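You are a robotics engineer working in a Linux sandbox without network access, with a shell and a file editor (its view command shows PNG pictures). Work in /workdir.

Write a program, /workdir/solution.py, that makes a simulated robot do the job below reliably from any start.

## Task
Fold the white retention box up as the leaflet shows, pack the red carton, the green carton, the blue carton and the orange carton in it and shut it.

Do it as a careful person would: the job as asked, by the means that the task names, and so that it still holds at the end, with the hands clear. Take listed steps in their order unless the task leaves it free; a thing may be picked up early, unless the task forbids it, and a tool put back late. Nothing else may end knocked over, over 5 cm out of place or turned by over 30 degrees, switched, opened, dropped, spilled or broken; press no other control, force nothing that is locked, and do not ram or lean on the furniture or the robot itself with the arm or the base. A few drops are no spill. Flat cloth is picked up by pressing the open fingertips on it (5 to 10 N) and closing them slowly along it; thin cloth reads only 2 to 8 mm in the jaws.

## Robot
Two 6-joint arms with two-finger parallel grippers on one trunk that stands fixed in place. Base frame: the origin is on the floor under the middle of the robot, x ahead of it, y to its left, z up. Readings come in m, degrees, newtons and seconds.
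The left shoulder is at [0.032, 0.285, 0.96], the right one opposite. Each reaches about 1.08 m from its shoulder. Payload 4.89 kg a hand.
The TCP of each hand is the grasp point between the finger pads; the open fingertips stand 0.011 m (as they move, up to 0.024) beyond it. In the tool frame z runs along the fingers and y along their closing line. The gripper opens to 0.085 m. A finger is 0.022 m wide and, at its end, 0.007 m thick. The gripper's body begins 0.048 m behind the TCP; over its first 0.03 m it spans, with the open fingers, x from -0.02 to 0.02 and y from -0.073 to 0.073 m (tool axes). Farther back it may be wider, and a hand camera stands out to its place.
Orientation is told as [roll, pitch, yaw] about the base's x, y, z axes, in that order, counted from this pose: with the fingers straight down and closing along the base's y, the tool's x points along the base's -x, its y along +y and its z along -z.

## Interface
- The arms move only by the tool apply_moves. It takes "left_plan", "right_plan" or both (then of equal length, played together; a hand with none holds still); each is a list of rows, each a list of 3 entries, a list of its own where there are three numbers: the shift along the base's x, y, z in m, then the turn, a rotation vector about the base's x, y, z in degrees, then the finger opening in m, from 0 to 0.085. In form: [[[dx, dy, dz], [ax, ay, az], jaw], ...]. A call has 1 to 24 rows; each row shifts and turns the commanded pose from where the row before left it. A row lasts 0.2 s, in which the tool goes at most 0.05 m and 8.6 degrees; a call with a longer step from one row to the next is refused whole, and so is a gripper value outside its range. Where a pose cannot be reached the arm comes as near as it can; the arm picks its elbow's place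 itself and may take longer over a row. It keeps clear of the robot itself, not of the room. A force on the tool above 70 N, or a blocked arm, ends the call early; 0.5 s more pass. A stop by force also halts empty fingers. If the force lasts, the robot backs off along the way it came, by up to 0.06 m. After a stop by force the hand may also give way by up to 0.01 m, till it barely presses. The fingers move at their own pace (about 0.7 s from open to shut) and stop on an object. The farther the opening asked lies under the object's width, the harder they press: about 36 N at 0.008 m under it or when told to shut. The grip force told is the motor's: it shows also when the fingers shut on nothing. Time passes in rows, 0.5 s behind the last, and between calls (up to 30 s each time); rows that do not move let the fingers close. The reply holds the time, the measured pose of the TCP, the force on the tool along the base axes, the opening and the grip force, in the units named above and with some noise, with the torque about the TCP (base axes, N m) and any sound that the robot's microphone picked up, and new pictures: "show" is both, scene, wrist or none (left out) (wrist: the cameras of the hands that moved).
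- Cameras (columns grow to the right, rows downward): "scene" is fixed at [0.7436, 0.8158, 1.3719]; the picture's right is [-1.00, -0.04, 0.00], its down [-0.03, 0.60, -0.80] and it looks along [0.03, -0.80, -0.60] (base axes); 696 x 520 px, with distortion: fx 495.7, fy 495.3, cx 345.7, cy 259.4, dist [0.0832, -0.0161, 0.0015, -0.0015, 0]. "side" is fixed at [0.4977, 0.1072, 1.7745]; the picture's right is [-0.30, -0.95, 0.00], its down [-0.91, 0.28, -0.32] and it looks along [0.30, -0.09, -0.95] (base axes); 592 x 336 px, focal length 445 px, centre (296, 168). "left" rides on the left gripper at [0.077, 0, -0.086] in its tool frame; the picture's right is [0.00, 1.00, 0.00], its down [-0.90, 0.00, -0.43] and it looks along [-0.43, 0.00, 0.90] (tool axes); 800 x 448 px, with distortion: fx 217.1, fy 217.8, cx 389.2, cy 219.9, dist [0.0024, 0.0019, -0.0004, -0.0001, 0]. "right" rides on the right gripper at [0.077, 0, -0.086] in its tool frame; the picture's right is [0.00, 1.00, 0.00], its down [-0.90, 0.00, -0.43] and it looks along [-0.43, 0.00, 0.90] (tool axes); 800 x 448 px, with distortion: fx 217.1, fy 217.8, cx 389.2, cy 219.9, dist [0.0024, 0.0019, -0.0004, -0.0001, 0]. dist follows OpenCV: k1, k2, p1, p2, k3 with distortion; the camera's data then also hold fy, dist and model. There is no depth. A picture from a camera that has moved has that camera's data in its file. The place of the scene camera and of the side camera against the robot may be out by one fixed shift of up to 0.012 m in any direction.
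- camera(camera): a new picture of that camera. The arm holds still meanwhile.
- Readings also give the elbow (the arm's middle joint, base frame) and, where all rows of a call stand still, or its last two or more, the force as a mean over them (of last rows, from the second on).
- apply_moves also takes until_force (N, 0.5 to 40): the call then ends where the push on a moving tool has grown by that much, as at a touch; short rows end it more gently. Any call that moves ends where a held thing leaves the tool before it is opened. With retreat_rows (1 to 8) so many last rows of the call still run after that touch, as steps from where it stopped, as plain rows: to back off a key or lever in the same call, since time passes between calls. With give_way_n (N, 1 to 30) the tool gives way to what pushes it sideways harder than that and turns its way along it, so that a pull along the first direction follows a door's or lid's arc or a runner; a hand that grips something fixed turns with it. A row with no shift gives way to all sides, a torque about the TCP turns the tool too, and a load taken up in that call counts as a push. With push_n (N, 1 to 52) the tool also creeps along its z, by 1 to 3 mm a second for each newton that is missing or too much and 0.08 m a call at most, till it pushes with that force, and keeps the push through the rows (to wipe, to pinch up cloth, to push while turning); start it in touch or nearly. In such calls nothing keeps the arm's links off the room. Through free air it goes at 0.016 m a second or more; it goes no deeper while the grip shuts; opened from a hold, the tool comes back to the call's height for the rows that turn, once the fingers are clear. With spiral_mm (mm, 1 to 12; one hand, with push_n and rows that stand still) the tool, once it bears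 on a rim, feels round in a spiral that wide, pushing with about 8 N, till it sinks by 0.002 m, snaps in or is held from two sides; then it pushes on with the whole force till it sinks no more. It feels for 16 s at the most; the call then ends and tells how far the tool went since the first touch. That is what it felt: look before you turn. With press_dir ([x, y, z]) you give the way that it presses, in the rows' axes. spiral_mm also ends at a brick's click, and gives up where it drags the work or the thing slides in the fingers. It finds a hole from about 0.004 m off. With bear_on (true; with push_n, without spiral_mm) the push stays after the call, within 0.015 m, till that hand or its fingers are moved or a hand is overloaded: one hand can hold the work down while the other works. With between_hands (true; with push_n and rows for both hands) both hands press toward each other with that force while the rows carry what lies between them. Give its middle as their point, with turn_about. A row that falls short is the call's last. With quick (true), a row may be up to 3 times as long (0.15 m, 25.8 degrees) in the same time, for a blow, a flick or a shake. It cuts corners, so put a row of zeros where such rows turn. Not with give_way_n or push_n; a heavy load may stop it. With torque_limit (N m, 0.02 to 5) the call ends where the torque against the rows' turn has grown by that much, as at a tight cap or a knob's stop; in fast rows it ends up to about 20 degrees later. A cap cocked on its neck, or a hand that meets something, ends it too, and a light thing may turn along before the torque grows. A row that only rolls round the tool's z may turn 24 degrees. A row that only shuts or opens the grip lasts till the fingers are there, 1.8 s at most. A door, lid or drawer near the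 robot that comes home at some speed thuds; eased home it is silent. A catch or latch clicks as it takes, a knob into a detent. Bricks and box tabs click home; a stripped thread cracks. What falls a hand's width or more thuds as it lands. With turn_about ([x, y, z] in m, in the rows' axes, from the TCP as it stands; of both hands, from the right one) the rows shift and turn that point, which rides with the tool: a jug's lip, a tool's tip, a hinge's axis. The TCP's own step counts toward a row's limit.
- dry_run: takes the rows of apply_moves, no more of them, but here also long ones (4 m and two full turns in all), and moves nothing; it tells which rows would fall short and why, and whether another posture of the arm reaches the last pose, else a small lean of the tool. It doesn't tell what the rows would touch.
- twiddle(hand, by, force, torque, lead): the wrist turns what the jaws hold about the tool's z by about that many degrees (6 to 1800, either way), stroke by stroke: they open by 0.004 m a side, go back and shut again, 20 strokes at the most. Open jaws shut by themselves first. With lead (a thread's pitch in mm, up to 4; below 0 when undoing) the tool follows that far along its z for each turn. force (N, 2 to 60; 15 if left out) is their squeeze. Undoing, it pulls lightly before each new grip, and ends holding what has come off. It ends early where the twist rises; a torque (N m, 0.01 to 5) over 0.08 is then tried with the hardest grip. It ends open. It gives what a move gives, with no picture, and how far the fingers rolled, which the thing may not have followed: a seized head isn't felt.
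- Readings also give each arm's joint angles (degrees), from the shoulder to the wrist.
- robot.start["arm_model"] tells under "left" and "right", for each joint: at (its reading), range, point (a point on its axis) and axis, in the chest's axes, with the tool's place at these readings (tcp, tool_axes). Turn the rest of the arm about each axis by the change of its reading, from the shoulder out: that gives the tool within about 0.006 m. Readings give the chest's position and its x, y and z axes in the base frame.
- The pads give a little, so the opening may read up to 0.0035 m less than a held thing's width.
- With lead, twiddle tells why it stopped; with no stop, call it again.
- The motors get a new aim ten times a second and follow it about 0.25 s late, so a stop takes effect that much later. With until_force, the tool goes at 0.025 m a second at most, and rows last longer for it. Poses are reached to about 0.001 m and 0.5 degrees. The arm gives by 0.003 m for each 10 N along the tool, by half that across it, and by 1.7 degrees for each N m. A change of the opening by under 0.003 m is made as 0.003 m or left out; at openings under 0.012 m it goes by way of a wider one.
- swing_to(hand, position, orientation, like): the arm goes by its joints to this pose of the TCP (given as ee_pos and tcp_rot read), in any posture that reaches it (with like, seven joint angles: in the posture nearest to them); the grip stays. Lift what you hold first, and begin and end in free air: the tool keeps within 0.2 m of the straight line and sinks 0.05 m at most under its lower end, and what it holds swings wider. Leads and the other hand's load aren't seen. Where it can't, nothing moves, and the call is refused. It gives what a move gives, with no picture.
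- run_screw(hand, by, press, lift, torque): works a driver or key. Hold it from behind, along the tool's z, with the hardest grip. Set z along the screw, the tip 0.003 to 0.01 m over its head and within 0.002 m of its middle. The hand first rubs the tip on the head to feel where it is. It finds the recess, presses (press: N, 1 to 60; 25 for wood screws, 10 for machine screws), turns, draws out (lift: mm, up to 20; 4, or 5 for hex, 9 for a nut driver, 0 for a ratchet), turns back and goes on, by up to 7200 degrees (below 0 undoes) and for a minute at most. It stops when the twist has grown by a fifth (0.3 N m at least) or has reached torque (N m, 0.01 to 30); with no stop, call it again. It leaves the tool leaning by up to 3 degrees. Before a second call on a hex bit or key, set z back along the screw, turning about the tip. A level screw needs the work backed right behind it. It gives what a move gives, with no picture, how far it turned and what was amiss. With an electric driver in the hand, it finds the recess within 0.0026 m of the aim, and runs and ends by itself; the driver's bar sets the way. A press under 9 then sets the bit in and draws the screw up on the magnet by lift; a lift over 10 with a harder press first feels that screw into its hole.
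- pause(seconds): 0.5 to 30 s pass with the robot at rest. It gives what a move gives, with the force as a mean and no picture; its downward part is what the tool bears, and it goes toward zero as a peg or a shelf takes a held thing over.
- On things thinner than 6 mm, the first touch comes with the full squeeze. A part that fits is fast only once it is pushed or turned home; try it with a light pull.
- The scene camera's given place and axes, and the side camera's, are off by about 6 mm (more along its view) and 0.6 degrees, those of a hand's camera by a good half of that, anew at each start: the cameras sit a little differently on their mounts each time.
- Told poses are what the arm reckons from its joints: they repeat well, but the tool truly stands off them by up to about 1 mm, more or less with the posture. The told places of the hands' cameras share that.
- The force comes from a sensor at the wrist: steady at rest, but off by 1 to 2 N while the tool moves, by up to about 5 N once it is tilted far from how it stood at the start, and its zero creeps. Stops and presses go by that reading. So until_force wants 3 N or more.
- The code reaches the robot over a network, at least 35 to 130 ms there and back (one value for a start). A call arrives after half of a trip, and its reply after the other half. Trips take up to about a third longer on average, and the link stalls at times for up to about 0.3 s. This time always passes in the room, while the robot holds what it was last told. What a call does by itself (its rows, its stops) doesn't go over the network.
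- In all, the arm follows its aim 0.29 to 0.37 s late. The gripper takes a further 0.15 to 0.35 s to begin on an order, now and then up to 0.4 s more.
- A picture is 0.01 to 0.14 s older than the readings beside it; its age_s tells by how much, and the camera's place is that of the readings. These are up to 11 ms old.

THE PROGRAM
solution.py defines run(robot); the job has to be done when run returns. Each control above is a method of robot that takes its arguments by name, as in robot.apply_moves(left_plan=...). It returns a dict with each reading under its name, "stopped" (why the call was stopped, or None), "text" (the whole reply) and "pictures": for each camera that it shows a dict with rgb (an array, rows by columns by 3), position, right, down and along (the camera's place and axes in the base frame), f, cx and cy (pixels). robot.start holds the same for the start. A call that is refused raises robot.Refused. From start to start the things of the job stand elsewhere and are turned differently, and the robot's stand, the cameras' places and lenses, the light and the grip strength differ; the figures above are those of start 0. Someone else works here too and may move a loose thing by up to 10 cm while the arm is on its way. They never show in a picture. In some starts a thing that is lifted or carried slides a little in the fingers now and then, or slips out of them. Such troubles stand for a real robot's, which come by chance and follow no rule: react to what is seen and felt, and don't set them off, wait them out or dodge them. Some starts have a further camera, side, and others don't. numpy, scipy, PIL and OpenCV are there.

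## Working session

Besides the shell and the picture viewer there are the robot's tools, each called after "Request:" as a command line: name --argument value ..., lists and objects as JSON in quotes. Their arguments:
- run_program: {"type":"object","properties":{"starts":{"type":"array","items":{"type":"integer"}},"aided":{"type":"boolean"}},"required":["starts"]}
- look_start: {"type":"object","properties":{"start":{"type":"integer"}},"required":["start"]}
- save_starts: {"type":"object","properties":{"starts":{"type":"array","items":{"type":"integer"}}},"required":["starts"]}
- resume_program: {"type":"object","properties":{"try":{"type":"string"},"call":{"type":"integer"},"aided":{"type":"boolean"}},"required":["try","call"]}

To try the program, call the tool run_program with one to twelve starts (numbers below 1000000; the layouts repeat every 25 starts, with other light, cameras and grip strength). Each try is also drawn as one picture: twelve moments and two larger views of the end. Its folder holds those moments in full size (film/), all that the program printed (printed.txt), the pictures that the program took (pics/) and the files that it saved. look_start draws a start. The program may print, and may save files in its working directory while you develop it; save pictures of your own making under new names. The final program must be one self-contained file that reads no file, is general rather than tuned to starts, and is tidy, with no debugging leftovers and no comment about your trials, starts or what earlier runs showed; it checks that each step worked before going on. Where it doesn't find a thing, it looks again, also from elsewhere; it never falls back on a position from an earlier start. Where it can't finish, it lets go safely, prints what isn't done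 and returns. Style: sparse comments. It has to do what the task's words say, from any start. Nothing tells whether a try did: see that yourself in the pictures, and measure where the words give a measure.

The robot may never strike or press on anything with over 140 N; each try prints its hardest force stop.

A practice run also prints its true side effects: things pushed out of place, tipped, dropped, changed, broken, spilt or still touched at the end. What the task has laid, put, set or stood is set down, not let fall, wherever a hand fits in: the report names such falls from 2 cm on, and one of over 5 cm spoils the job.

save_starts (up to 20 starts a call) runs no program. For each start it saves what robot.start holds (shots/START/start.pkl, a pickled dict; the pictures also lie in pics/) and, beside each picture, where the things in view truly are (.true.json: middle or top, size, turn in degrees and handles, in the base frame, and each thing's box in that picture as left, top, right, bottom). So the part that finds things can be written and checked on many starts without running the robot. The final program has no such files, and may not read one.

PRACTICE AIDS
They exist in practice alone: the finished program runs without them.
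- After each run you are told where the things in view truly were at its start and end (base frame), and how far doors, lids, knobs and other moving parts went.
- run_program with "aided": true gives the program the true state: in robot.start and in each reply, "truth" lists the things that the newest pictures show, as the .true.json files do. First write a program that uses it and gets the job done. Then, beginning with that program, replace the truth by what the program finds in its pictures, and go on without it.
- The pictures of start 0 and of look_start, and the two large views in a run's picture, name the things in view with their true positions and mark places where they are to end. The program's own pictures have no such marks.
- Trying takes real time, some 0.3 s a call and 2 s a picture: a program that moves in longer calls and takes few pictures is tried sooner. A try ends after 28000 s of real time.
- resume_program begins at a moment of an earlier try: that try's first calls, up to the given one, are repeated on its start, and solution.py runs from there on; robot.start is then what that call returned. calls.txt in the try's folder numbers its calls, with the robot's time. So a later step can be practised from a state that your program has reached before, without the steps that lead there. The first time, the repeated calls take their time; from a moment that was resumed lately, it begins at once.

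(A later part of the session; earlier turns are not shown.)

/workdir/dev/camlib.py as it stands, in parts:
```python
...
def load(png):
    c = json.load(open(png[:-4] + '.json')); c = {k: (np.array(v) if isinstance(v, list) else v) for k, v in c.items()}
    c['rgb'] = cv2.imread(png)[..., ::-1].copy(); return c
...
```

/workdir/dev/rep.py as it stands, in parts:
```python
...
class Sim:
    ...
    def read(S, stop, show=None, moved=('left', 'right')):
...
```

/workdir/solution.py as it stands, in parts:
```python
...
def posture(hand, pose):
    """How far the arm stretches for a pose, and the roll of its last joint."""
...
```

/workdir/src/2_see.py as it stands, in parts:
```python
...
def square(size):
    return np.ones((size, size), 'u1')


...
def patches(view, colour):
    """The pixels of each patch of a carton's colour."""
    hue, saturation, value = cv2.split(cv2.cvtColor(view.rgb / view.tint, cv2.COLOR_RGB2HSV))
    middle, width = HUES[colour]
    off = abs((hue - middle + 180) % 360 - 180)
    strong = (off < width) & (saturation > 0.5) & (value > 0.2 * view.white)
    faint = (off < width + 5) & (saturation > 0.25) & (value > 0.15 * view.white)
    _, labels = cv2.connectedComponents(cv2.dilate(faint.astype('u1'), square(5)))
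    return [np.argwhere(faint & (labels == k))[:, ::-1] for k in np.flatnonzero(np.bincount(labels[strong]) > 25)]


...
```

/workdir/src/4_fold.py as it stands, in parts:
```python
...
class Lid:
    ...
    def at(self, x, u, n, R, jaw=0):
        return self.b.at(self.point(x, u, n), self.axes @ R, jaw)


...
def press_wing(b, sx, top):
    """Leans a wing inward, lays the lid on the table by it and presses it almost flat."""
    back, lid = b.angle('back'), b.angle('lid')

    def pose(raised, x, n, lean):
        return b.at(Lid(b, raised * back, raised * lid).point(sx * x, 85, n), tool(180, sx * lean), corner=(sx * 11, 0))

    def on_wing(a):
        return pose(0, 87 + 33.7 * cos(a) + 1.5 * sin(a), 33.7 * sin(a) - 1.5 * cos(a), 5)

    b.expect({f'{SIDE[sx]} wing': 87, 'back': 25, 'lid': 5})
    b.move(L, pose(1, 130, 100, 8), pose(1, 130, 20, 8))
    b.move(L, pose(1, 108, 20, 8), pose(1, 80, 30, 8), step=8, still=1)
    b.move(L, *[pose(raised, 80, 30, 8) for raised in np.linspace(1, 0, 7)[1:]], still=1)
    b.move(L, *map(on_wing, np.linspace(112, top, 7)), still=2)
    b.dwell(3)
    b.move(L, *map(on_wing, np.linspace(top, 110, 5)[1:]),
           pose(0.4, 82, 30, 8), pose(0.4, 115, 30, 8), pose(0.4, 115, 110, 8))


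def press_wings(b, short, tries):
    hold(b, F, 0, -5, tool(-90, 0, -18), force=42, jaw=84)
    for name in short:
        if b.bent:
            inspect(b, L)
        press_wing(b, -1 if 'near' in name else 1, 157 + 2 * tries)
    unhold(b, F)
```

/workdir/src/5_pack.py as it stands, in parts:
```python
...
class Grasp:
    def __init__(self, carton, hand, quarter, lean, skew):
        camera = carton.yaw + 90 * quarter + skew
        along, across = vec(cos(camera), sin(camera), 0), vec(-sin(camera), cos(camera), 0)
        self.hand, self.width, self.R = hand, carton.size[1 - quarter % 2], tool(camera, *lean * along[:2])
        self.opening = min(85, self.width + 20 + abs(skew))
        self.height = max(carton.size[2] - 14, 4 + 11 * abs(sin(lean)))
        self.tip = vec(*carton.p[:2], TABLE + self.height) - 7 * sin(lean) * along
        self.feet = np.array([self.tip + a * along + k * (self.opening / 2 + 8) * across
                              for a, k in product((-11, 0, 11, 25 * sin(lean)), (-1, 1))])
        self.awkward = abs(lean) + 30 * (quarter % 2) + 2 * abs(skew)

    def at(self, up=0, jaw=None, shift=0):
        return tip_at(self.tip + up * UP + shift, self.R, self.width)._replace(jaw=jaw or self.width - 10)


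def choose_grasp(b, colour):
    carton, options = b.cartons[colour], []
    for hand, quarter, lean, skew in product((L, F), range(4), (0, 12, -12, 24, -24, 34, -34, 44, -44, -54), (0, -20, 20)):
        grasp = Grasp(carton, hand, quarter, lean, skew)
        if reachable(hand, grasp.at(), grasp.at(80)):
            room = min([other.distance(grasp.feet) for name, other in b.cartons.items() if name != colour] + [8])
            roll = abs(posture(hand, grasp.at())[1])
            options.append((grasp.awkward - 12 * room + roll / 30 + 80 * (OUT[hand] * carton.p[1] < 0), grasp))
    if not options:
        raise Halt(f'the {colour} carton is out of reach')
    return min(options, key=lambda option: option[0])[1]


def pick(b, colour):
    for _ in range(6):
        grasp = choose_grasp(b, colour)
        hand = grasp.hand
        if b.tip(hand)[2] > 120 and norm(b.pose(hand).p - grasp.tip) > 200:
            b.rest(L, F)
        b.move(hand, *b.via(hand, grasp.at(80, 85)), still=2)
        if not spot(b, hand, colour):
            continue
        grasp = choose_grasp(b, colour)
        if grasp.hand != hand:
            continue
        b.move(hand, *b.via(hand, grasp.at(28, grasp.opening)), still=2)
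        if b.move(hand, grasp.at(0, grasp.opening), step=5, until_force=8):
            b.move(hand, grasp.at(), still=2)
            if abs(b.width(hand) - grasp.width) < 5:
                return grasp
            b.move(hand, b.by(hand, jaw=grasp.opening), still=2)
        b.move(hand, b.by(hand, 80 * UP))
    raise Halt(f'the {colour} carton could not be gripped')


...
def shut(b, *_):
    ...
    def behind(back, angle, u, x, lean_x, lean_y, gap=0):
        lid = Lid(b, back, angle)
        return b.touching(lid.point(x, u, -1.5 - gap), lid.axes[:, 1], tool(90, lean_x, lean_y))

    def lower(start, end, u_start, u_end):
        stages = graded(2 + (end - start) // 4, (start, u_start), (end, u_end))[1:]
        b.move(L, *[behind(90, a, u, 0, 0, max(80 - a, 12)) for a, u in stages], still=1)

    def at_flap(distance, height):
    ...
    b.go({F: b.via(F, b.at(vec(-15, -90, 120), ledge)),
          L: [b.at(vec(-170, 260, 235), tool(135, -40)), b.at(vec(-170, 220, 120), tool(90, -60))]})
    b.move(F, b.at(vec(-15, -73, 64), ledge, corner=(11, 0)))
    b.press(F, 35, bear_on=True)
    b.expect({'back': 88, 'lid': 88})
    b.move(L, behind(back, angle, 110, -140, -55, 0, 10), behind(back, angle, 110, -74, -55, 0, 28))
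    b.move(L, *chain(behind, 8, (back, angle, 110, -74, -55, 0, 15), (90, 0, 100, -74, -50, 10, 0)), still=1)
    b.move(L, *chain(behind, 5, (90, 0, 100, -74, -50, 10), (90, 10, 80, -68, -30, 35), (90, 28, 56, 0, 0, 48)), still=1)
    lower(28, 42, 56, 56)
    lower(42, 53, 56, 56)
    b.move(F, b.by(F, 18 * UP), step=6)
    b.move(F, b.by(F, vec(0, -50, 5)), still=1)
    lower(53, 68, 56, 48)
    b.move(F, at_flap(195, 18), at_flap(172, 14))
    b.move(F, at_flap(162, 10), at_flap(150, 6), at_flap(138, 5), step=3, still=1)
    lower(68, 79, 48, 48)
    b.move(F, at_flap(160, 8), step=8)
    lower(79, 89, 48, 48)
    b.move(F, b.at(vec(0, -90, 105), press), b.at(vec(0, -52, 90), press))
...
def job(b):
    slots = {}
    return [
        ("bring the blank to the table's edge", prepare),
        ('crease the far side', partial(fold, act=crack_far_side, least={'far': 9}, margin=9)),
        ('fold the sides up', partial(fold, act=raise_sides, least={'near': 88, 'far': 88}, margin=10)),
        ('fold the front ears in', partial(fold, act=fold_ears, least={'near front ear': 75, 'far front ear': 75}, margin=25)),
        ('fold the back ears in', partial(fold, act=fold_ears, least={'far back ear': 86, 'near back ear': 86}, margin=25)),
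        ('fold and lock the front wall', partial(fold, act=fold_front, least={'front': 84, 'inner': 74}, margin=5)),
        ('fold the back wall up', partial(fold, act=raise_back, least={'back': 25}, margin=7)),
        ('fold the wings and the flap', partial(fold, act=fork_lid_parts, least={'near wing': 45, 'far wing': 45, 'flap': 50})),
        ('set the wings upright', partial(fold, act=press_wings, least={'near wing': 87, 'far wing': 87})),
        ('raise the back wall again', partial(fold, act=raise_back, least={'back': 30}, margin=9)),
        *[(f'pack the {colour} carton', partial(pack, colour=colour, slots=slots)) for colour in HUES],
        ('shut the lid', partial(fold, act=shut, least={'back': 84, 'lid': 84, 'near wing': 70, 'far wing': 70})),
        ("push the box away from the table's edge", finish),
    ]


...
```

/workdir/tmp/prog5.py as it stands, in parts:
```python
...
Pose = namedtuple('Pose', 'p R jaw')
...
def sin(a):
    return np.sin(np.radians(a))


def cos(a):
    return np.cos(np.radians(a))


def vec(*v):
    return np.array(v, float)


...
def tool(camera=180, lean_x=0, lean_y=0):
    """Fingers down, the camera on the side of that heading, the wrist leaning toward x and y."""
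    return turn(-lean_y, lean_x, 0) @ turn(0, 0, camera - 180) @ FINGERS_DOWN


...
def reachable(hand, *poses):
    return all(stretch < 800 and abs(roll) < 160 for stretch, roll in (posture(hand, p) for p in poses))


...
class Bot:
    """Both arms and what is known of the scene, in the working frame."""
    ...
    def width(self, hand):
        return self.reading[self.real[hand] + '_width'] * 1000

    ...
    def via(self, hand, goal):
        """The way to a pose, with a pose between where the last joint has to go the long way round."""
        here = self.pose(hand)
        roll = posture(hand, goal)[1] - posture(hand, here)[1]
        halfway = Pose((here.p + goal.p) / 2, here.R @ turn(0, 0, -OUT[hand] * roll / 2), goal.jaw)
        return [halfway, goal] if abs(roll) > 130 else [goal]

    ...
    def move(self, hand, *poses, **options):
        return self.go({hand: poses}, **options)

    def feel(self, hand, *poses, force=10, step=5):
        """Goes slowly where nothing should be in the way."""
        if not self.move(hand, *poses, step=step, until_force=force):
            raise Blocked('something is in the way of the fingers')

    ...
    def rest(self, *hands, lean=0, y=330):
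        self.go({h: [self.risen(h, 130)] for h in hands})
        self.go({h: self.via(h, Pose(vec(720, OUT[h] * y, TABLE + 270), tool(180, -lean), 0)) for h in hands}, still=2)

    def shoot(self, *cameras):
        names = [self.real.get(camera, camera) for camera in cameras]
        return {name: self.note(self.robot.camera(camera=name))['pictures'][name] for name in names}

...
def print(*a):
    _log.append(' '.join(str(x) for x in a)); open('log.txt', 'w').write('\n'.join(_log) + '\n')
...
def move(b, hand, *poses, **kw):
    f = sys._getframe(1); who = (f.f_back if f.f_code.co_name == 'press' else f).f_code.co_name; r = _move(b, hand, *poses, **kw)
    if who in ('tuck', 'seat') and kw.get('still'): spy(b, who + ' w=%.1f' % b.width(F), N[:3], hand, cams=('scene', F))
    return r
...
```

View /workdir/runs/053_start21/pics/512_right.png

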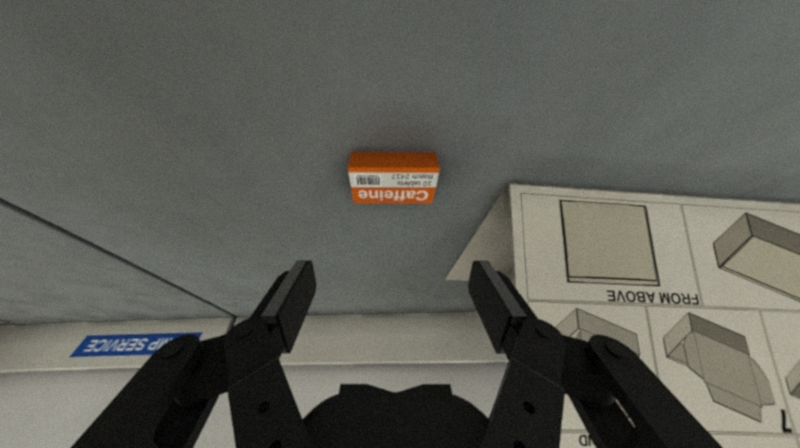

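```bash
cd /workdir; python - <<'EOF'
p='src/2_see.py'; s=open(p).read()
s=s.replace('''    _, labels = cv2.connectedComponents(cv2.dilate(faint.astype('u1'), square(5)))
''','''    across_label = cv2.morphologyEx(strong.astype('u1'), cv2.MORPH_CLOSE, square(27))
    _, labels = cv2.connectedComponents(cv2.dilate(faint.astype('u1'), square(5)) | across_label)
''')
open(p,'w').write(s)
p='src/5_pack.py'; s=open(p).read()
s=s.replace('''        self.opening = min(85, self.width + 20 + abs(skew))
''','''        self.opening = min(85, self.width + 20 + abs(skew))
        self.widest = (self.width + 22 * abs(sin(skew))) / cos(skew)
''')
s=s.replace('''jaw=jaw or self.width - 10)

''','''jaw=jaw or self.width - 10)

    def lookout(self):
        return self.at(0, 85, -80 * self.R[:, 2])

''',1)
s=s.replace('''    for hand, quarter, lean, skew in product((L, F), range(4), (0, 12, -12, 24, -24, 34, -34, 44, -44, -54), (0, -20, 20)):
        grasp = Grasp(carton, hand, quarter, lean, skew)
        if reachable(hand, grasp.at(), grasp.at(80)):''','''    leans, skews = (0, 12, -12, 24, -24, 34, -34, 44, -44, -54), (0, -20, 20, -35, 35)
    for hand, quarter, lean, skew in product((L, F), range(4), leans, skews):
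        grasp = Grasp(carton, hand, quarter, lean, skew)
        if grasp.widest < 80 and reachable(hand, grasp.at(), grasp.lookout()):''')
s=s.replace("*b.via(hand, grasp.at(80, 85))","*b.via(hand, grasp.lookout())")
s=s.replace("if abs(b.width(hand) - grasp.width) < 5:","if grasp.width - 5 < b.width(hand) < grasp.widest + 5:")
s=s.replace("least={'near wing': 87, 'far wing': 87}","least={'near wing': 92, 'far wing': 92}")
s=s.replace('''        b.move(L, *[behind(90, a, u, 0, 0, max(80 - a, 12)) for a, u in stages], still=1)
''','''        b.feel(L, *[behind(90, a, u, 0, 0, max(80 - a, 12)) for a, u in stages], force=12)
''')
s=s.replace('''    lower(28, 42, 56, 56)
    lower(42, 53, 56, 56)
''','''    lower(28, 53, 56, 56)
''')
open(p,'w').write(s)
p='src/4_fold.py'; s=open(p).read()
s=s.replace("157 + 2 * tries","167 + 2 * tries").replace("wing': 87, 'back': 25","wing': 94, 'back': 25")
open(p,'w').write(s)
EOF
src/build dev resume=053_start24:8
```

```text
/workdir/runs/053_start24 call 298
```

Request:
resume_program --try "053_start24" --call 298 --aided true

```text
start 24: the program ran to its end; ended at 964 s after 195 calls; force stops 0; side effects: none; picture: runs/054_start24/film.png
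truly, at the start (base frame, m): white retention box middle [0.756, -0.029, 0.741], turned 154.0 degrees; red carton middle [1.026, 0.198, 0.75], turned 9.0 degrees; white retention box inside top [0.755, -0.031, 0.743], turned 154.0 degrees; green carton middle [0.883, 0.258, 0.75], turned 79.0 degrees; blue carton middle [0.702, -0.39, 0.75], turned -117.0 degrees; orange carton middle [1.102, -0.3, 0.75], turned 147.0 degrees; white retention box right front ear middle [0.694, 0.114, 0.741], turned to -0.0 degrees (shut 90.0, open 0.0); white retention box right side middle [0.65, 0.022, 0.741], turned to -0.0 degrees (shut 90.0, open 0.0); white retention box right lid wing middle [0.571, -0.167, 0.741], turned to 0.0 degrees (shut 90.0, open 0.0); white retention box lid flap middle [0.628, -0.295, 0.741], turned to 0.0 degrees (shut 90.0, open 0.0); white retention box lid middle [0.669, -0.211, 0.741], turned to -0.0 degrees (shut 90.0, open 0.0); white retention box right back ear middle [0.605, -0.071, 0.741], turned to 0.0 degrees (shut 90.0, open 0.0); white retention box back wall middle [0.711, -0.123, 0.741], turned to -0.0 degrees (shut 90.0, open 0.0); white retention box front wall middle [0.801, 0.064, 0.741], turned to -0.0 degrees (shut 90.0, open 0.0); white retention box wall top middle [0.814, 0.091, 0.741], turned to -0.0 degrees (shut 90.0, open 0.0); white retention box inner wall middle [0.827, 0.117, 0.741], turned to -0.0 degrees (shut 90.0, open 0.0)
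truly, at the end (base frame, m): white retention box middle [0.729, 0.022, 0.741], turned -178.0 degrees; red carton middle [0.766, 0.05, 0.753], turned 2.0 degrees; white retention box inside top [0.729, 0.021, 0.743], turned -178.0 degrees; green carton middle [0.688, 0.047, 0.753], turned 2.0 degrees; blue carton middle [0.767, -0.005, 0.753], turned -178.0 degrees; orange carton middle [0.692, -0.007, 0.753], turned -178.0 degrees; white retention box wall top middle [0.727, 0.096, 0.794], turned to 94.5 degrees (shut 90.0, open 0.0); white retention box front wall middle [0.727, 0.099, 0.768], turned to 89.5 degrees (shut 90.0, open 0.0); white retention box lid flap middle [0.727, 0.088, 0.773], turned to 87.5 degrees (shut 90.0, open 0.0); white retention box inner wall middle [0.727, 0.092, 0.768], turned to 84.7 degrees (shut 90.0, open 0.0); white retention box left front ear middle [0.789, 0.098, 0.767], turned to 89.6 degrees (shut 90.0, open 0.0); white retention box right front ear middle [0.665, 0.094, 0.767], turned to 89.6 degrees (shut 90.0, open 0.0); white retention box back wall middle [0.732, -0.055, 0.768], turned to 87.6 degrees (shut 90.0, open 0.0); white retention box right back ear middle [0.67, -0.053, 0.767], turned to 89.5 degrees (shut 90.0, open 0.0); white retention box left back ear middle [0.793, -0.049, 0.767], turned to 89.5 degrees (shut 90.0, open 0.0); white retention box lid middle [0.73, 0.015, 0.795], turned to 92.2 degrees (shut 90.0, open 0.0)
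truly, parts that move: white retention box right front ear turns from 90 (shut) to 0 (open) degrees: -0 at the start, -70.2 to 143.8 on the way, 89.6 at the end; white retention box right side turns from 90 (shut) to 0 (open) degrees: -0 at the start, -0 to 158.4 on the way, 91.2 at the end; white retention box right lid wing turns from 90 (shut) to 0 (open) degrees: 0 at the start, 0 to 163.2 on the way, 93.7 at the end; white retention box lid flap turns from 90 (shut) to 0 (open) degrees: 0 at the start, 0 to 109.4 on the way, 87.5 at the end; white retention box lid turns from 90 (shut) to 0 (open) degrees: -0 at the start, -1.7 to 92.2 on the way, 92.2 at the end; white retention box right back ear turns from 90 (shut) to 0 (open) degrees: 0 at the start, -70.1 to 153.2 on the way, 89.5 at the end; white retention box back wall turns from 90 (shut) to 0 (open) degrees: -0 at the start, -1.1 to 90.5 on the way, 87.6 at the end; white retention box front wall turns from 90 (shut) to 0 (open) degrees: -0 at the start, -0.2 to 90.5 on the way, 89.5 at the end
```

```bash
cd /workdir; ./show 054_start24 8 10;  sed -n '/== step 13 /,$p' runs/054_start24/log.txt | cut -c1-150
```

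```text
== step 8 set the wings upright call 0
L0 hold t=632 [680.2 -18.8 -1.4] sup 0.85 err [-0.8 0.2 -0.4] front=93(90) top=102(95)
 . press_wing 7 l tip [-92. 169.2 106.2] F [-4.8 -1.7 -0.8] w 0.0
 . press_wing 8 l tip [-90. 215.1 31.2] F [-3.2 -1.2 1.3] w 0.0
 . press_wing 9 l tip [-64.4 214.9 10.6] F [-2.4 -0.7 3.3] w 0.0
 . press_wings 13 l tip [55.1 160.6 234.7] F [-0.2 -0.7 -0.6] w 0.0
L1 press_wings t=652 [682.1 -18.8 -1.8] sup 0.86 err [-0.9 0.2 -0.8] front=93(90) top=102(95) back=6(5) lid=-4 NW=94
 . press_wing 17 l tip [91.5 212.1 39.4] F [3.8 -1.6 0.3] w 0.0
 . press_wing 18 l tip [90.8 215.2 30.8] F [2.2 -0.2 1.2] w 0.0
 . press_wing 19 l tip [64.8 214. 10.2] F [2. -1.3 3.] w 0.0
L2 attempt t=678 [682.4 -19.1 -1.2] sup 0.75 err [-0.6 -0.1 -0.2] top=102(95) back=4 lid=-1 FW=94(95)
== step 9 raise the back wall again call 28
L3 hold t=688 [682.3 -18.5 -1.4] sup 0.81 err [-0.7 0.5 -0.4] front=93(90) top=102(95)
 . lift 35 l tip [-80. 78.9 151.5] F [-1.2 -1.5 -0.4] w 0.0
L4 attempt t=710 [683.9 -18.7 -1.5] sup 0.73 err [-0.1 -0.7 -0.5] front=93(90) top=102(94) back=38 lid=-0(0)
== step 10 pack the red carton call 44
== step 13 pack the orange carton call 122
  grasp orange left 114
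  . pick 125 l tip [351.5 343.7  77.7] F [-0.8 -2.9 -0.7] w 85.3
  carton orange (array([1101.9,  298.6]), 33, 21, np.float64(0.3)) [-0.1 -1.4]
  grasp orange left 114
  . pick 128 l tip [404.9 328.1  49. ] F [-1.9 -2.5  0.1] w 85.3
  . pick 129 l tip [405.9 328.9  20.9] F [-2.5 -2.6 -0.2] w 85.3
  . pick 130 l tip [414.3 328.4  12.5] F [-1.2 -2.   3. ] w 35.1
  . carry 132 l tip [199.9 424.2  39.3] F [-0.4 -2.5 -0.5] w 35.1
  . carry 134 l tip [200.3 424.   12.5] F [-1.6 -1.6  1.2] w 35.1
  . carry 135 l tip [191.4 424.4  22.6] F [-2.3 -2.4 -0.6] w 85.3
  . carry 136 l tip [191.8 424.1 112.1] F [-1.7 -2.3 -0.7] w 85.3
  carton orange (array([908.8, 398.6]), -3, 21, np.float64(0.3)) [-0.2 -0.4]
  grasp orange left 0
  . pick 139 l tip [213.7 423.5  99.4] F [-0.7 -2.   0.5] w 85.3
  carton orange (array([909.4, 398.6]), -3, 21, np.float64(0.6)) [ 0.4 -0.4]
  grasp orange left 0
  . pick 142 l tip [213.4 422.5  39. ] F [ 0.1 -0.8  0.3] w 56.4
  . pick 143 l tip [214.9 422.7  10.2] F [-0.3 -1.1  0. ] w 56.4
  . pick 144 l tip [213.  424.3   6.8] F [-0.3 -1.1  0.2] w 35.1
  . carry 147 l tip [-38.1  28.   74.5] F [ 0.5 -1.1 -0.1] w 35.1
  . carry 149 l tip [-38.1  28.4  10.6] F [-0.6 -1.6  1. ] w 35.1
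  . carry 150 l tip [-37.9  28.3  12.3] F [-0.2 -1.7 -0.6] w 41.2
  . carry 151 l tip [-38.   28.3 102.1] F [-0.6 -1.2  0.3] w 41.2
L16 pack t=890 [684.3 -18.7  -1.5] sup 0.72 cpu 3 err [-0.7 -0.7 -0.5] front=93(90) top=102(94)
== step 14 shut the lid call 158
  . shut 161 r tip [-15.2 -65.4  62.6] F [-3.6 -0.1 28.4] w 0.0
  . shut 163 l tip [-73.2  89.3 153.8] F [-1.4 -1.  -0.3] w 0.0
  . shut 164 l tip [  0.3  54.7 106.9] F [ 0.7  1.7 -0.1] w 0.0
  . lower 165 l tip [ 0.1 33.2 90.9] F [0.8 1.2 0.2] w 0.0
  . shut 167 r tip [ -15.4 -115.5   71.2] F [ 1.2 -0.3  1.4] w 0.0
  . lower 168 l tip [-0.2 33.  76.2] F [-0.2 -0.6  2.5] w 0.0
  . shut 170 r tip [  0.3 -72.9  55.7] F [ 0.6 -2.5  0.2] w 0.0
  . lower 171 l tip [ 0.3 29.9 65.8] F [0.8 2.3 6.4] w 0.0
  . lower 173 l tip [ 0.5 28.5 59. ] F [1.3 0.2 3.8] w 0.0
  . shut 176 r tip [  0.5 -52.2  59.5] F [ 0.2 -0.2  1.5] w 0.0
L17 attempt t=944 [685.9 -21.5  -1.7] sup 0.77 cpu 3 err [ 0.9 -0.5  0.3] front=93(90) top=102(94) back=90 lid=90(92) flap=108(88) NW=71(94) FW=91(95)
== step 15 push the box away from the table's edge call 183
  . rest 185 l tip [ 23.3 352.9 244.8] F [-0.4 -0.8  0.2] w 0.0
  . push_in 187 r tip [-58.9  -0.   17.8] F [-1.9  1.7 -0.3] w 0.0
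L18 attempt t=960 [729.5 -22.5  -1.9] sup 0.82 cpu 1 err [ 0.5 -0.5  0.1] front=93(90) top=102(94) flap=109(88) NW=71(94) FW=91(95)
== step 16 end call 195
```

```bash
cd /workdir; ls mont tmp | head -60; ls runs/054_start24/film | head -20
```

```text
mont

tmp:
a.png
b.png
frames.pkl
m.pkl
o1
prog19.py
prog5.py
r1.py
00_0s.png
01_52s.png
02_105s.png
03_171s.png
04_272s.png
05_426s.png
06_632s.png
07_711s.png
08_763s.png
09_835s.png
10_890s.png
11_964s.png
```

```bash
cd /workdir; cat > tmp/lf.py <<'EOF'
import cv2, glob, numpy as np
fs = sorted(glob.glob('/workdir/runs/053_start21/pics/*_left.png'))
print(len(fs)); print([f.split('/')[-1] for f in fs[:6]])
im = cv2.imread('/workdir/runs/054_start24/film/11_964s.png'); print(im.shape)
EOF
python tmp/lf.py; ls dev | tr '\n' ' '; ls pics last | head
```

```text
45
['000_left.png', '003_left.png', '008_left.png', '014_left.png', '027_left.png', '029_left.png']
(400, 640, 3)
aid.py camlib.py carry.py core.py data.py e1.py e2.py e3.py e4.py ev.py find.py fitgeo.py fl.py fold.py g1.py g10.py g2.py g3.py g4.py g5.py g6.py g7.py g8.py g9.py kin.py lay.py lib1.py log.txt looks.pkl m1.py m2.py m3.py main.py o1.py o2.py old r1.py r2.py rep.py see.py snaps.pkl t2.py t3.py t4.py t5.py tk.py v1.py last

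pics:
```

View /workdir/runs/054_start24/film.png

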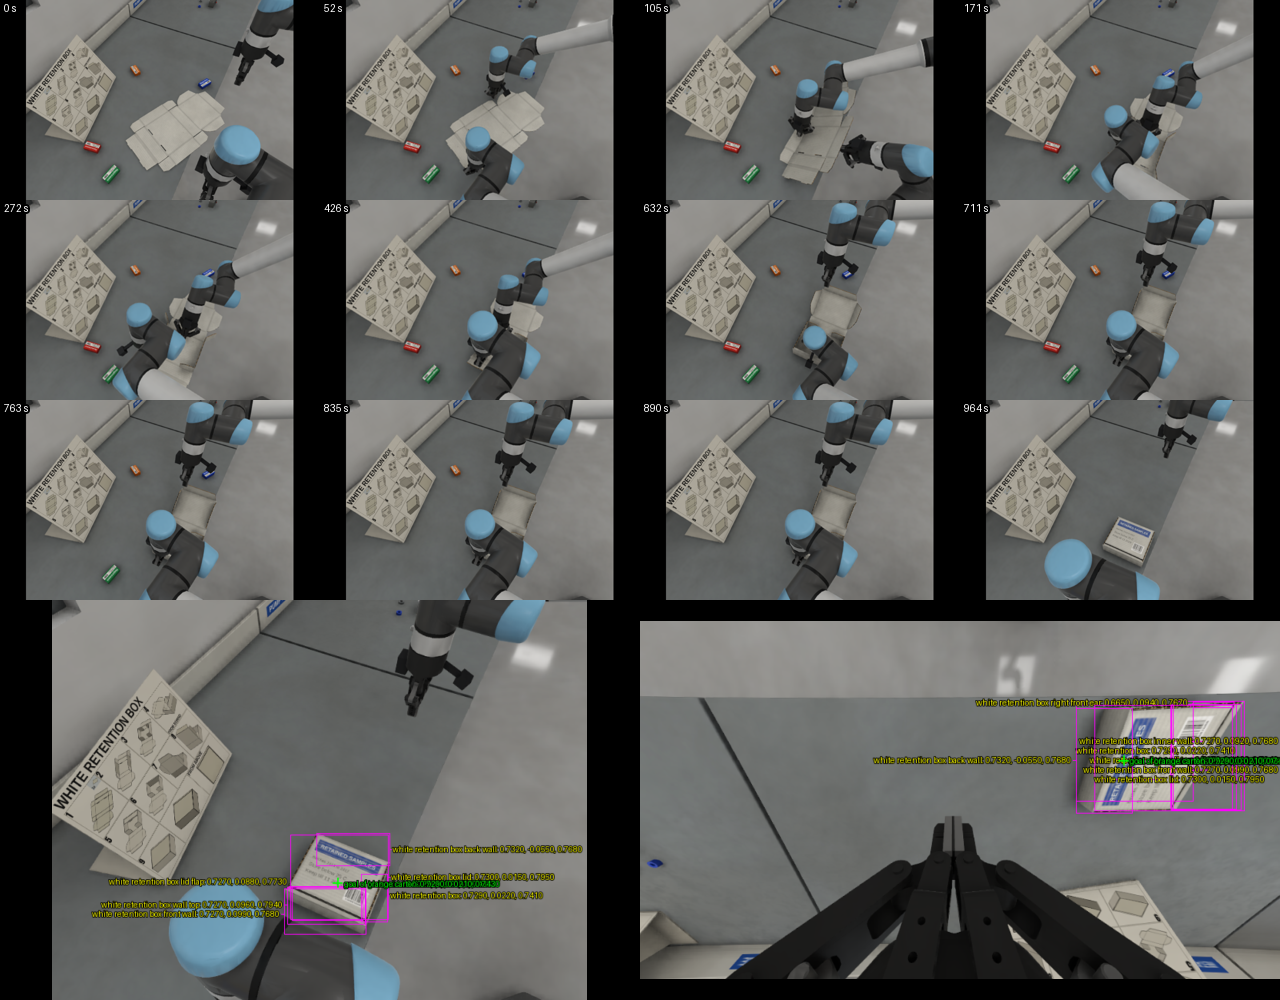

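```bash
cd /workdir; cat > tmp/lf.py <<'EOF'
import cv2, glob, numpy as np
im = cv2.imread('/workdir/runs/053_start21/pics/008_left.png'); im2 = cv2.imread(sorted(glob.glob('/workdir/runs/053_start21/pics/009_right.png'))[0])
im3 = cv2.imread('/workdir/runs/053_start21/pics/000_scene.png')
print(im3.shape)
cv2.imwrite('/workdir/tmp/a.png', np.vstack([im[::-1,::-1], im2[::-1,::-1]]))
EOF
python tmp/lf.py; ls start0/pics; ls runs/00[3-5]*/pics | head -30 | tr '\n' ' '
```

```text
(520, 696, 3)
000_left.json
000_left.png
000_right.json
000_right.png
000_scene.json
000_scene.png
000_side.json
000_side.png
runs/003_start19/pics: 000_left.json 000_left.png 000_right.json 000_right.png 000_scene.json 000_scene.png 000_side.json 000_side.png 001_left.json 001_left.png 001_right.json 001_right.png 001_scene.json 001_scene.png 002_left.json 002_left.png 002_scene.json 002_scene.png 003_left.json 003_left.png 003_scene.json 003_scene.png 005_left.json 005_left.png 005_scene.json 005_scene.png 006_left.json 006_left.png 006_scene.json 
```

View /workdir/tmp/a.png

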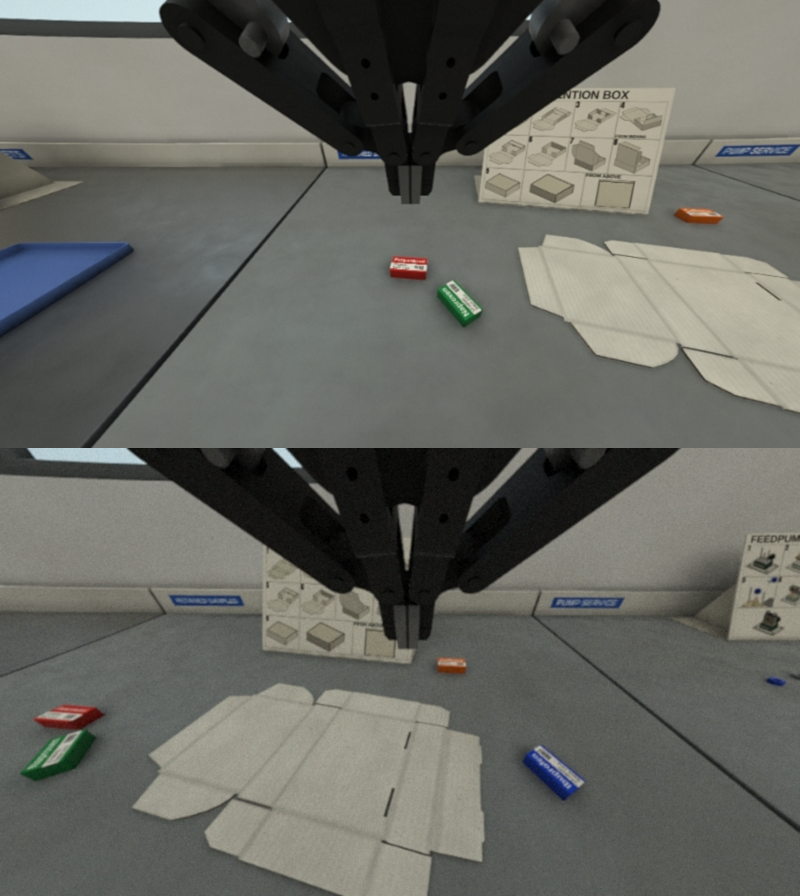

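```bash
cd /workdir; cat > src/x5.py <<'EOF'
def run(robot):
    b = Bot(robot); b.rest(L, F)
    b.move(F, Pose(vec(800, -180, 900), tool(0, -40), 85), still=2) if False else None
    b.move(F, Pose(vec(930, -170, 960), tool(180, -25), 85), still=2); b.shoot(F)
    b.move(F, Pose(vec(1000, -170, 1010), tool(180, -10), 85), still=2); b.shoot(F)
EOF
src/build dev exp=x5; python - <<'EOF'
import json,glob
for f in glob.glob('/workdir/shots/21/pics/*.true.json'):
    t=json.load(open(f))
    for x in (t['things'] if isinstance(t,dict) else t):
        if 'leaf' in x['name']: print(x)
EOF
python - <<'EOF'
import pickle, numpy as np, glob, json
# which saved hand pictures stand nearest to the leaflet and face it
best=[]
for f in glob.glob('/workdir/runs/05[34]*/pics/*_[lr]*.json'):
    if 'true' in f: continue
    j=json.load(open(f)); p=np.array(j['position']); a=np.array(j['along'])
    if p[0]>0.8 and a[0]>0.5: best.append((round(p[0],2), round(p[1],2), round(p[2],2), round(a[0],2), f))
for b in sorted(best)[::-1][:8]: print(b)
EOF
```

```text
(np.float64(0.95), np.float64(-0.39), np.float64(0.89), np.float64(0.76), '/workdir/runs/053_start21/pics/462_right.json')
(np.float64(0.95), np.float64(-0.4), np.float64(0.89), np.float64(0.76), '/workdir/runs/053_start21/pics/512_right.json')
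(np.float64(0.95), np.float64(-0.4), np.float64(0.89), np.float64(0.76), '/workdir/runs/053_start21/pics/502_right.json')
(np.float64(0.95), np.float64(-0.4), np.float64(0.89), np.float64(0.76), '/workdir/runs/053_start21/pics/492_right.json')
(np.float64(0.95), np.float64(-0.4), np.float64(0.89), np.float64(0.76), '/workdir/runs/053_start21/pics/482_right.json')
(np.float64(0.95), np.float64(-0.4), np.float64(0.89), np.float64(0.76), '/workdir/runs/053_start21/pics/472_right.json')
(np.float64(0.93), np.float64(-0.29), np.float64(0.9), np.float64(0.74), '/workdir/runs/053_start3/pics/029_right.json')
(np.float64(0.92), np.float64(-0.32), np.float64(0.83), np.float64(0.94), '/workdir/runs/054_start24/pics/472_right.json')
```

```bash
cd /workdir; cat > src/x5.py <<'EOF'
def run(robot):
    b = Bot(robot); b.rest(L, F)
    b.move(F, Pose(vec(960, -150, 990), tool(180, -12), 85), still=2); b.shoot(F)
    b.move(F, Pose(vec(1010, -150, 1000), tool(180, -25), 85), still=2); b.shoot(F)
EOF
src/build dev exp=x5
```

```text
(no output)
```

Request:
resume_program --try "053_start21" --call 2 --aided true

```text
start 21: the program crashed; ended at 9 s after 3 calls; force stops 0; side effects: none; picture: runs/055_start21/film.png
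truly, at the start (base frame, m): white retention box middle [0.812, -0.219, 0.741], turned -13.0 degrees; red carton middle [0.888, 0.305, 0.75], turned -96.0 degrees; white retention box inside top [0.812, -0.217, 0.743], turned -13.0 degrees; green carton middle [0.815, 0.225, 0.75], turned 32.0 degrees; blue carton middle [0.786, -0.508, 0.75], turned 29.0 degrees; orange carton middle [1.06, -0.404, 0.75], turned -94.0 degrees; white retention box left lid wing middle [0.754, 0.005, 0.741], turned to 0.0 degrees (shut 90.0, open 0.0); white retention box left back ear middle [0.72, -0.092, 0.741], turned to 0.0 degrees (shut 90.0, open 0.0); white retention box left front ear middle [0.673, -0.291, 0.741], turned to -0.0 degrees (shut 90.0, open 0.0); white retention box lid flap middle [0.879, 0.068, 0.741], turned to 0.0 degrees (shut 90.0, open 0.0); white retention box lid middle [0.858, -0.023, 0.741], turned to 0.0 degrees (shut 90.0, open 0.0); white retention box inner wall middle [0.774, -0.377, 0.741], turned to -0.0 degrees (shut 90.0, open 0.0); white retention box wall top middle [0.781, -0.348, 0.741], turned to -0.0 degrees (shut 90.0, open 0.0); white retention box back wall middle [0.835, -0.118, 0.741], turned to -0.0 degrees (shut 90.0, open 0.0); white retention box left side middle [0.697, -0.192, 0.741], turned to -0.0 degrees (shut 90.0, open 0.0); white retention box front wall middle [0.788, -0.319, 0.741], turned to -0.0 degrees (shut 90.0, open 0.0)
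truly, at the end (base frame, m): white retention box middle [0.812, -0.219, 0.741], turned -13.0 degrees; red carton middle [0.888, 0.305, 0.75], turned -96.0 degrees; white retention box inside top [0.812, -0.217, 0.743], turned -13.0 degrees; green carton middle [0.815, 0.225, 0.75], turned 32.0 degrees; blue carton middle [0.786, -0.508, 0.75], turned 29.0 degrees; orange carton middle [1.06, -0.404, 0.75], turned -94.0 degrees; white retention box right back ear middle [0.95, -0.146, 0.741], turned to 0.0 degrees (shut 90.0, open 0.0); white retention box right side middle [0.927, -0.246, 0.741], turned to -0.0 degrees (shut 90.0, open 0.0); white retention box right lid wing middle [0.963, -0.044, 0.741], turned to 0.0 degrees (shut 90.0, open 0.0); white retention box back wall middle [0.835, -0.118, 0.741], turned to -0.0 degrees (shut 90.0, open 0.0); white retention box lid middle [0.858, -0.023, 0.741], turned to 0.0 degrees (shut 90.0, open 0.0); leaflet middle [1.207, -0.113, 0.873], turned -99.0 degrees; white retention box right front ear middle [0.903, -0.346, 0.741], turned to -0.0 degrees (shut 90.0, open 0.0); white retention box lid flap middle [0.879, 0.068, 0.741], turned to 0.0 degrees (shut 90.0, open 0.0); white retention box front wall middle [0.788, -0.319, 0.741], turned to -0.0 degrees (shut 90.0, open 0.0); white retention box left back ear middle [0.72, -0.092, 0.741], turned to 0.0 degrees (shut 90.0, open 0.0)
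truly, parts that move: white retention box left lid wing turns from 90 (shut) to 0 (open) degrees: 0 at the start, 0 to 0 on the way, 0 at the end; white retention box left back ear turns from 90 (shut) to 0 (open) degrees: 0 at the start, 0 to 0 on the way, 0 at the end; white retention box left front ear turns from 90 (shut) to 0 (open) degrees: -0 at the start, -0 to -0 on the way, -0 at the end; white retention box lid flap turns from 90 (shut) to 0 (open) degrees: 0 at the start, 0 to 0 on the way, 0 at the end; white retention box lid turns from 90 (shut) to 0 (open) degrees: 0 at the start, 0 to 0 on the way, 0 at the end; white retention box inner wall turns from 90 (shut) to 0 (open) degrees: -0 at the start, -0 to -0 on the way, -0 at the end; white retention box wall top turns from 90 (shut) to 0 (open) degrees: -0 at the start, -0 to -0 on the way, -0 at the end; white retention box back wall turns from 90 (shut) to 0 (open) degrees: -0 at the start, -0 to -0 on the way, -0 at the end
Traceback (most recent call last):
  File "solution.py", line 1474, in run
    b.move(F, Pose(vec(960, -150, 990), tool(180, -12), 85), still=2); b.shoot(F)
    ~~~~~~^^^^^^^^^^^^^^^^^^^^^^^^^^^^^^^^^^^^^^^^^^^^^^^^^^^^^^^^^^^
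  File "solution.py", line 590, in move
    return self.go({hand: poses}, **options)
           ~~~~~~~^^^^^^^^^^^^^^^^^^^^^^^^^^
  File "solution.py", line 1412, in _go
    try: return O['go'](b, paths, **kw)
                ~~~~~~~^^^^^^^^^^^^^^^^
  File "solution.py", line 585, in go
    raise Blocked(stopped or 'a pose is out of reach')
<run_path>.Blocked: a pose is out of reach
```

```bash
cd /workdir; ls runs/055*/pics; python - <<'EOF'
import cv2, glob, numpy as np
fs=sorted(glob.glob('/workdir/runs/055*/pics/*_right.png'))[-2:]
cv2.imwrite('/workdir/tmp/a.png', np.vstack([cv2.resize(cv2.imread(f)[::-1,::-1][40:400,150:650],None,fx=1.8,fy=1.8,interpolation=cv2.INTER_CUBIC) for f in fs]))
EOF
```

```text
ls: cannot access 'runs/055*/pics': No such file or directory
Traceback (most recent call last):
  File "<stdin>", line 3, in <module>
ValueError: need at least one array to concatenate
```

View /workdir/tmp/a.png

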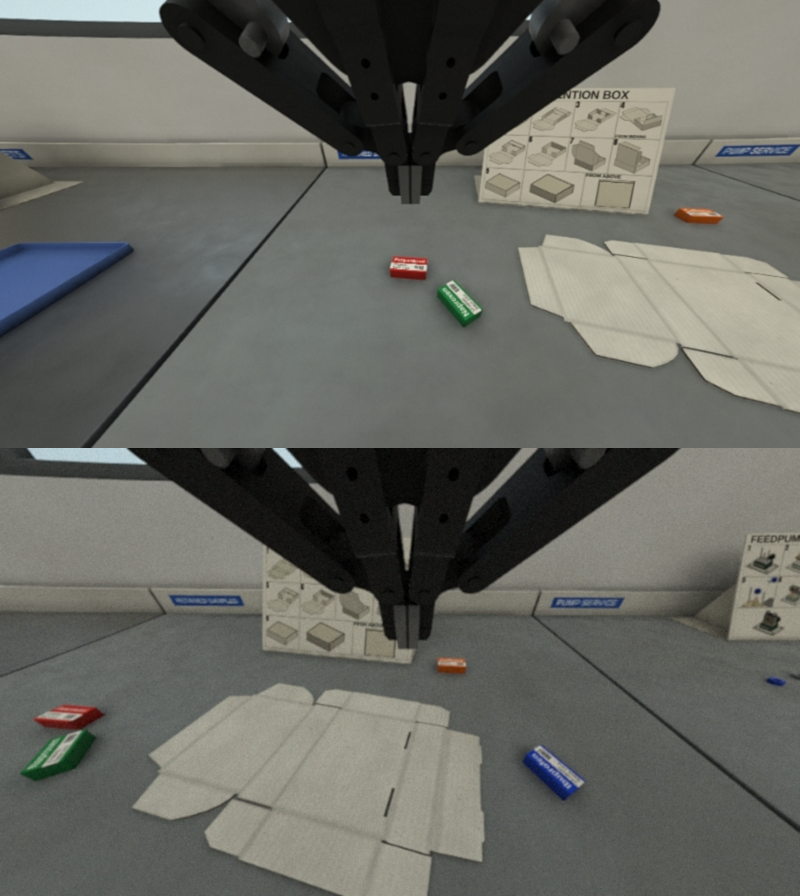

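```bash
cd /workdir; cat > src/x5.py <<'EOF'
def run(robot):
    b = Bot(robot); b.rest(L, F)
    b.move(F, Pose(vec(1020, -125, 990), tool(180, -40), 85), still=2); b.shoot(F)
EOF
src/build dev exp=x5; python - <<'EOF'
exec(open('/workdir/solution.py').read().split('# ---- development')[0])
print(posture(F, Pose(vec(1020, -125, 990), tool(180, -40), 85)))
EOF
```

```text
(np.float64(783.9269067196107), np.float64(8.579146976517666))
```

Request:
resume_program --try "053_start21" --call 2

```text
start 21: the program ran to its end; ended at 10 s after 4 calls; force stops 0; side effects: none; picture: runs/056_start21/film.png
truly, at the start (base frame, m): white retention box middle [0.812, -0.219, 0.741], turned -13.0 degrees; red carton middle [0.888, 0.305, 0.75], turned -96.0 degrees; white retention box inside top [0.812, -0.217, 0.743], turned -13.0 degrees; green carton middle [0.815, 0.225, 0.75], turned 32.0 degrees; blue carton middle [0.786, -0.508, 0.75], turned 29.0 degrees; orange carton middle [1.06, -0.404, 0.75], turned -94.0 degrees; white retention box left lid wing middle [0.754, 0.005, 0.741], turned to 0.0 degrees (shut 90.0, open 0.0); white retention box left back ear middle [0.72, -0.092, 0.741], turned to 0.0 degrees (shut 90.0, open 0.0); white retention box left front ear middle [0.673, -0.291, 0.741], turned to -0.0 degrees (shut 90.0, open 0.0); white retention box lid flap middle [0.879, 0.068, 0.741], turned to 0.0 degrees (shut 90.0, open 0.0); white retention box lid middle [0.858, -0.023, 0.741], turned to 0.0 degrees (shut 90.0, open 0.0); white retention box inner wall middle [0.774, -0.377, 0.741], turned to -0.0 degrees (shut 90.0, open 0.0); white retention box wall top middle [0.781, -0.348, 0.741], turned to -0.0 degrees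 (shut 90.0, open 0.0); white retention box back wall middle [0.835, -0.118, 0.741], turned to -0.0 degrees (shut 90.0, open 0.0); white retention box left side middle [0.697, -0.192, 0.741], turned to -0.0 degrees (shut 90.0, open 0.0); white retention box front wall middle [0.788, -0.319, 0.741], turned to -0.0 degrees (shut 90.0, open 0.0)
truly, at the end (base frame, m): white retention box middle [0.812, -0.219, 0.741], turned -13.0 degrees; red carton middle [0.888, 0.305, 0.75], turned -96.0 degrees; white retention box inside top [0.812, -0.217, 0.743], turned -13.0 degrees; green carton middle [0.815, 0.225, 0.75], turned 32.0 degrees; blue carton middle [0.786, -0.508, 0.75], turned 29.0 degrees; orange carton middle [1.06, -0.404, 0.75], turned -94.0 degrees; leaflet middle [1.207, -0.113, 0.873], turned -99.0 degrees; white retention box right back ear middle [0.95, -0.146, 0.741], turned to 0.0 degrees (shut 90.0, open 0.0); white retention box right lid wing middle [0.963, -0.044, 0.741], turned to 0.0 degrees (shut 90.0, open 0.0); white retention box right side middle [0.927, -0.246, 0.741], turned to -0.0 degrees (shut 90.0, open 0.0); white retention box back wall middle [0.835, -0.118, 0.741], turned to -0.0 degrees (shut 90.0, open 0.0); white retention box lid middle [0.858, -0.023, 0.741], turned to 0.0 degrees (shut 90.0, open 0.0); white retention box lid flap middle [0.879, 0.068, 0.741], turned to 0.0 degrees (shut 90.0, open 0.0); white retention box right front ear middle [0.903, -0.346, 0.741], turned to -0.0 degrees (shut 90.0, open 0.0); white retention box left lid wing middle [0.754, 0.005, 0.741], turned to 0.0 degrees (shut 90.0, open 0.0); white retention box left back ear middle [0.72, -0.092, 0.741], turned to 0.0 degrees (shut 90.0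, open 0.0)
truly, parts that move: white retention box left lid wing turns from 90 (shut) to 0 (open) degrees: 0 at the start, 0 to 0 on the way, 0 at the end; white retention box left back ear turns from 90 (shut) to 0 (open) degrees: 0 at the start, 0 to 0 on the way, 0 at the end; white retention box left front ear turns from 90 (shut) to 0 (open) degrees: -0 at the start, -0 to -0 on the way, -0 at the end; white retention box lid flap turns from 90 (shut) to 0 (open) degrees: 0 at the start, 0 to 0 on the way, 0 at the end; white retention box lid turns from 90 (shut) to 0 (open) degrees: 0 at the start, 0 to 0 on the way, 0 at the end; white retention box inner wall turns from 90 (shut) to 0 (open) degrees: -0 at the start, -0 to -0 on the way, -0 at the end; white retention box wall top turns from 90 (shut) to 0 (open) degrees: -0 at the start, -0 to -0 on the way, -0 at the end; white retention box back wall turns from 90 (shut) to 0 (open) degrees: -0 at the start, -0 to -0 on the way, -0 at the end
```

```bash
cd /workdir; ls runs/056*/pics; python - <<'EOF'
import cv2, glob, numpy as np
f=sorted(glob.glob('/workdir/runs/056*/pics/*_right.png'))[-1]
cv2.imwrite('/workdir/tmp/b.png', cv2.resize(cv2.imread(f)[::-1,::-1][60:448,150:650],None,fx=2,fy=2,interpolation=cv2.INTER_CUBIC))
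EOF
```

```text
007_right.json
007_right.png
```

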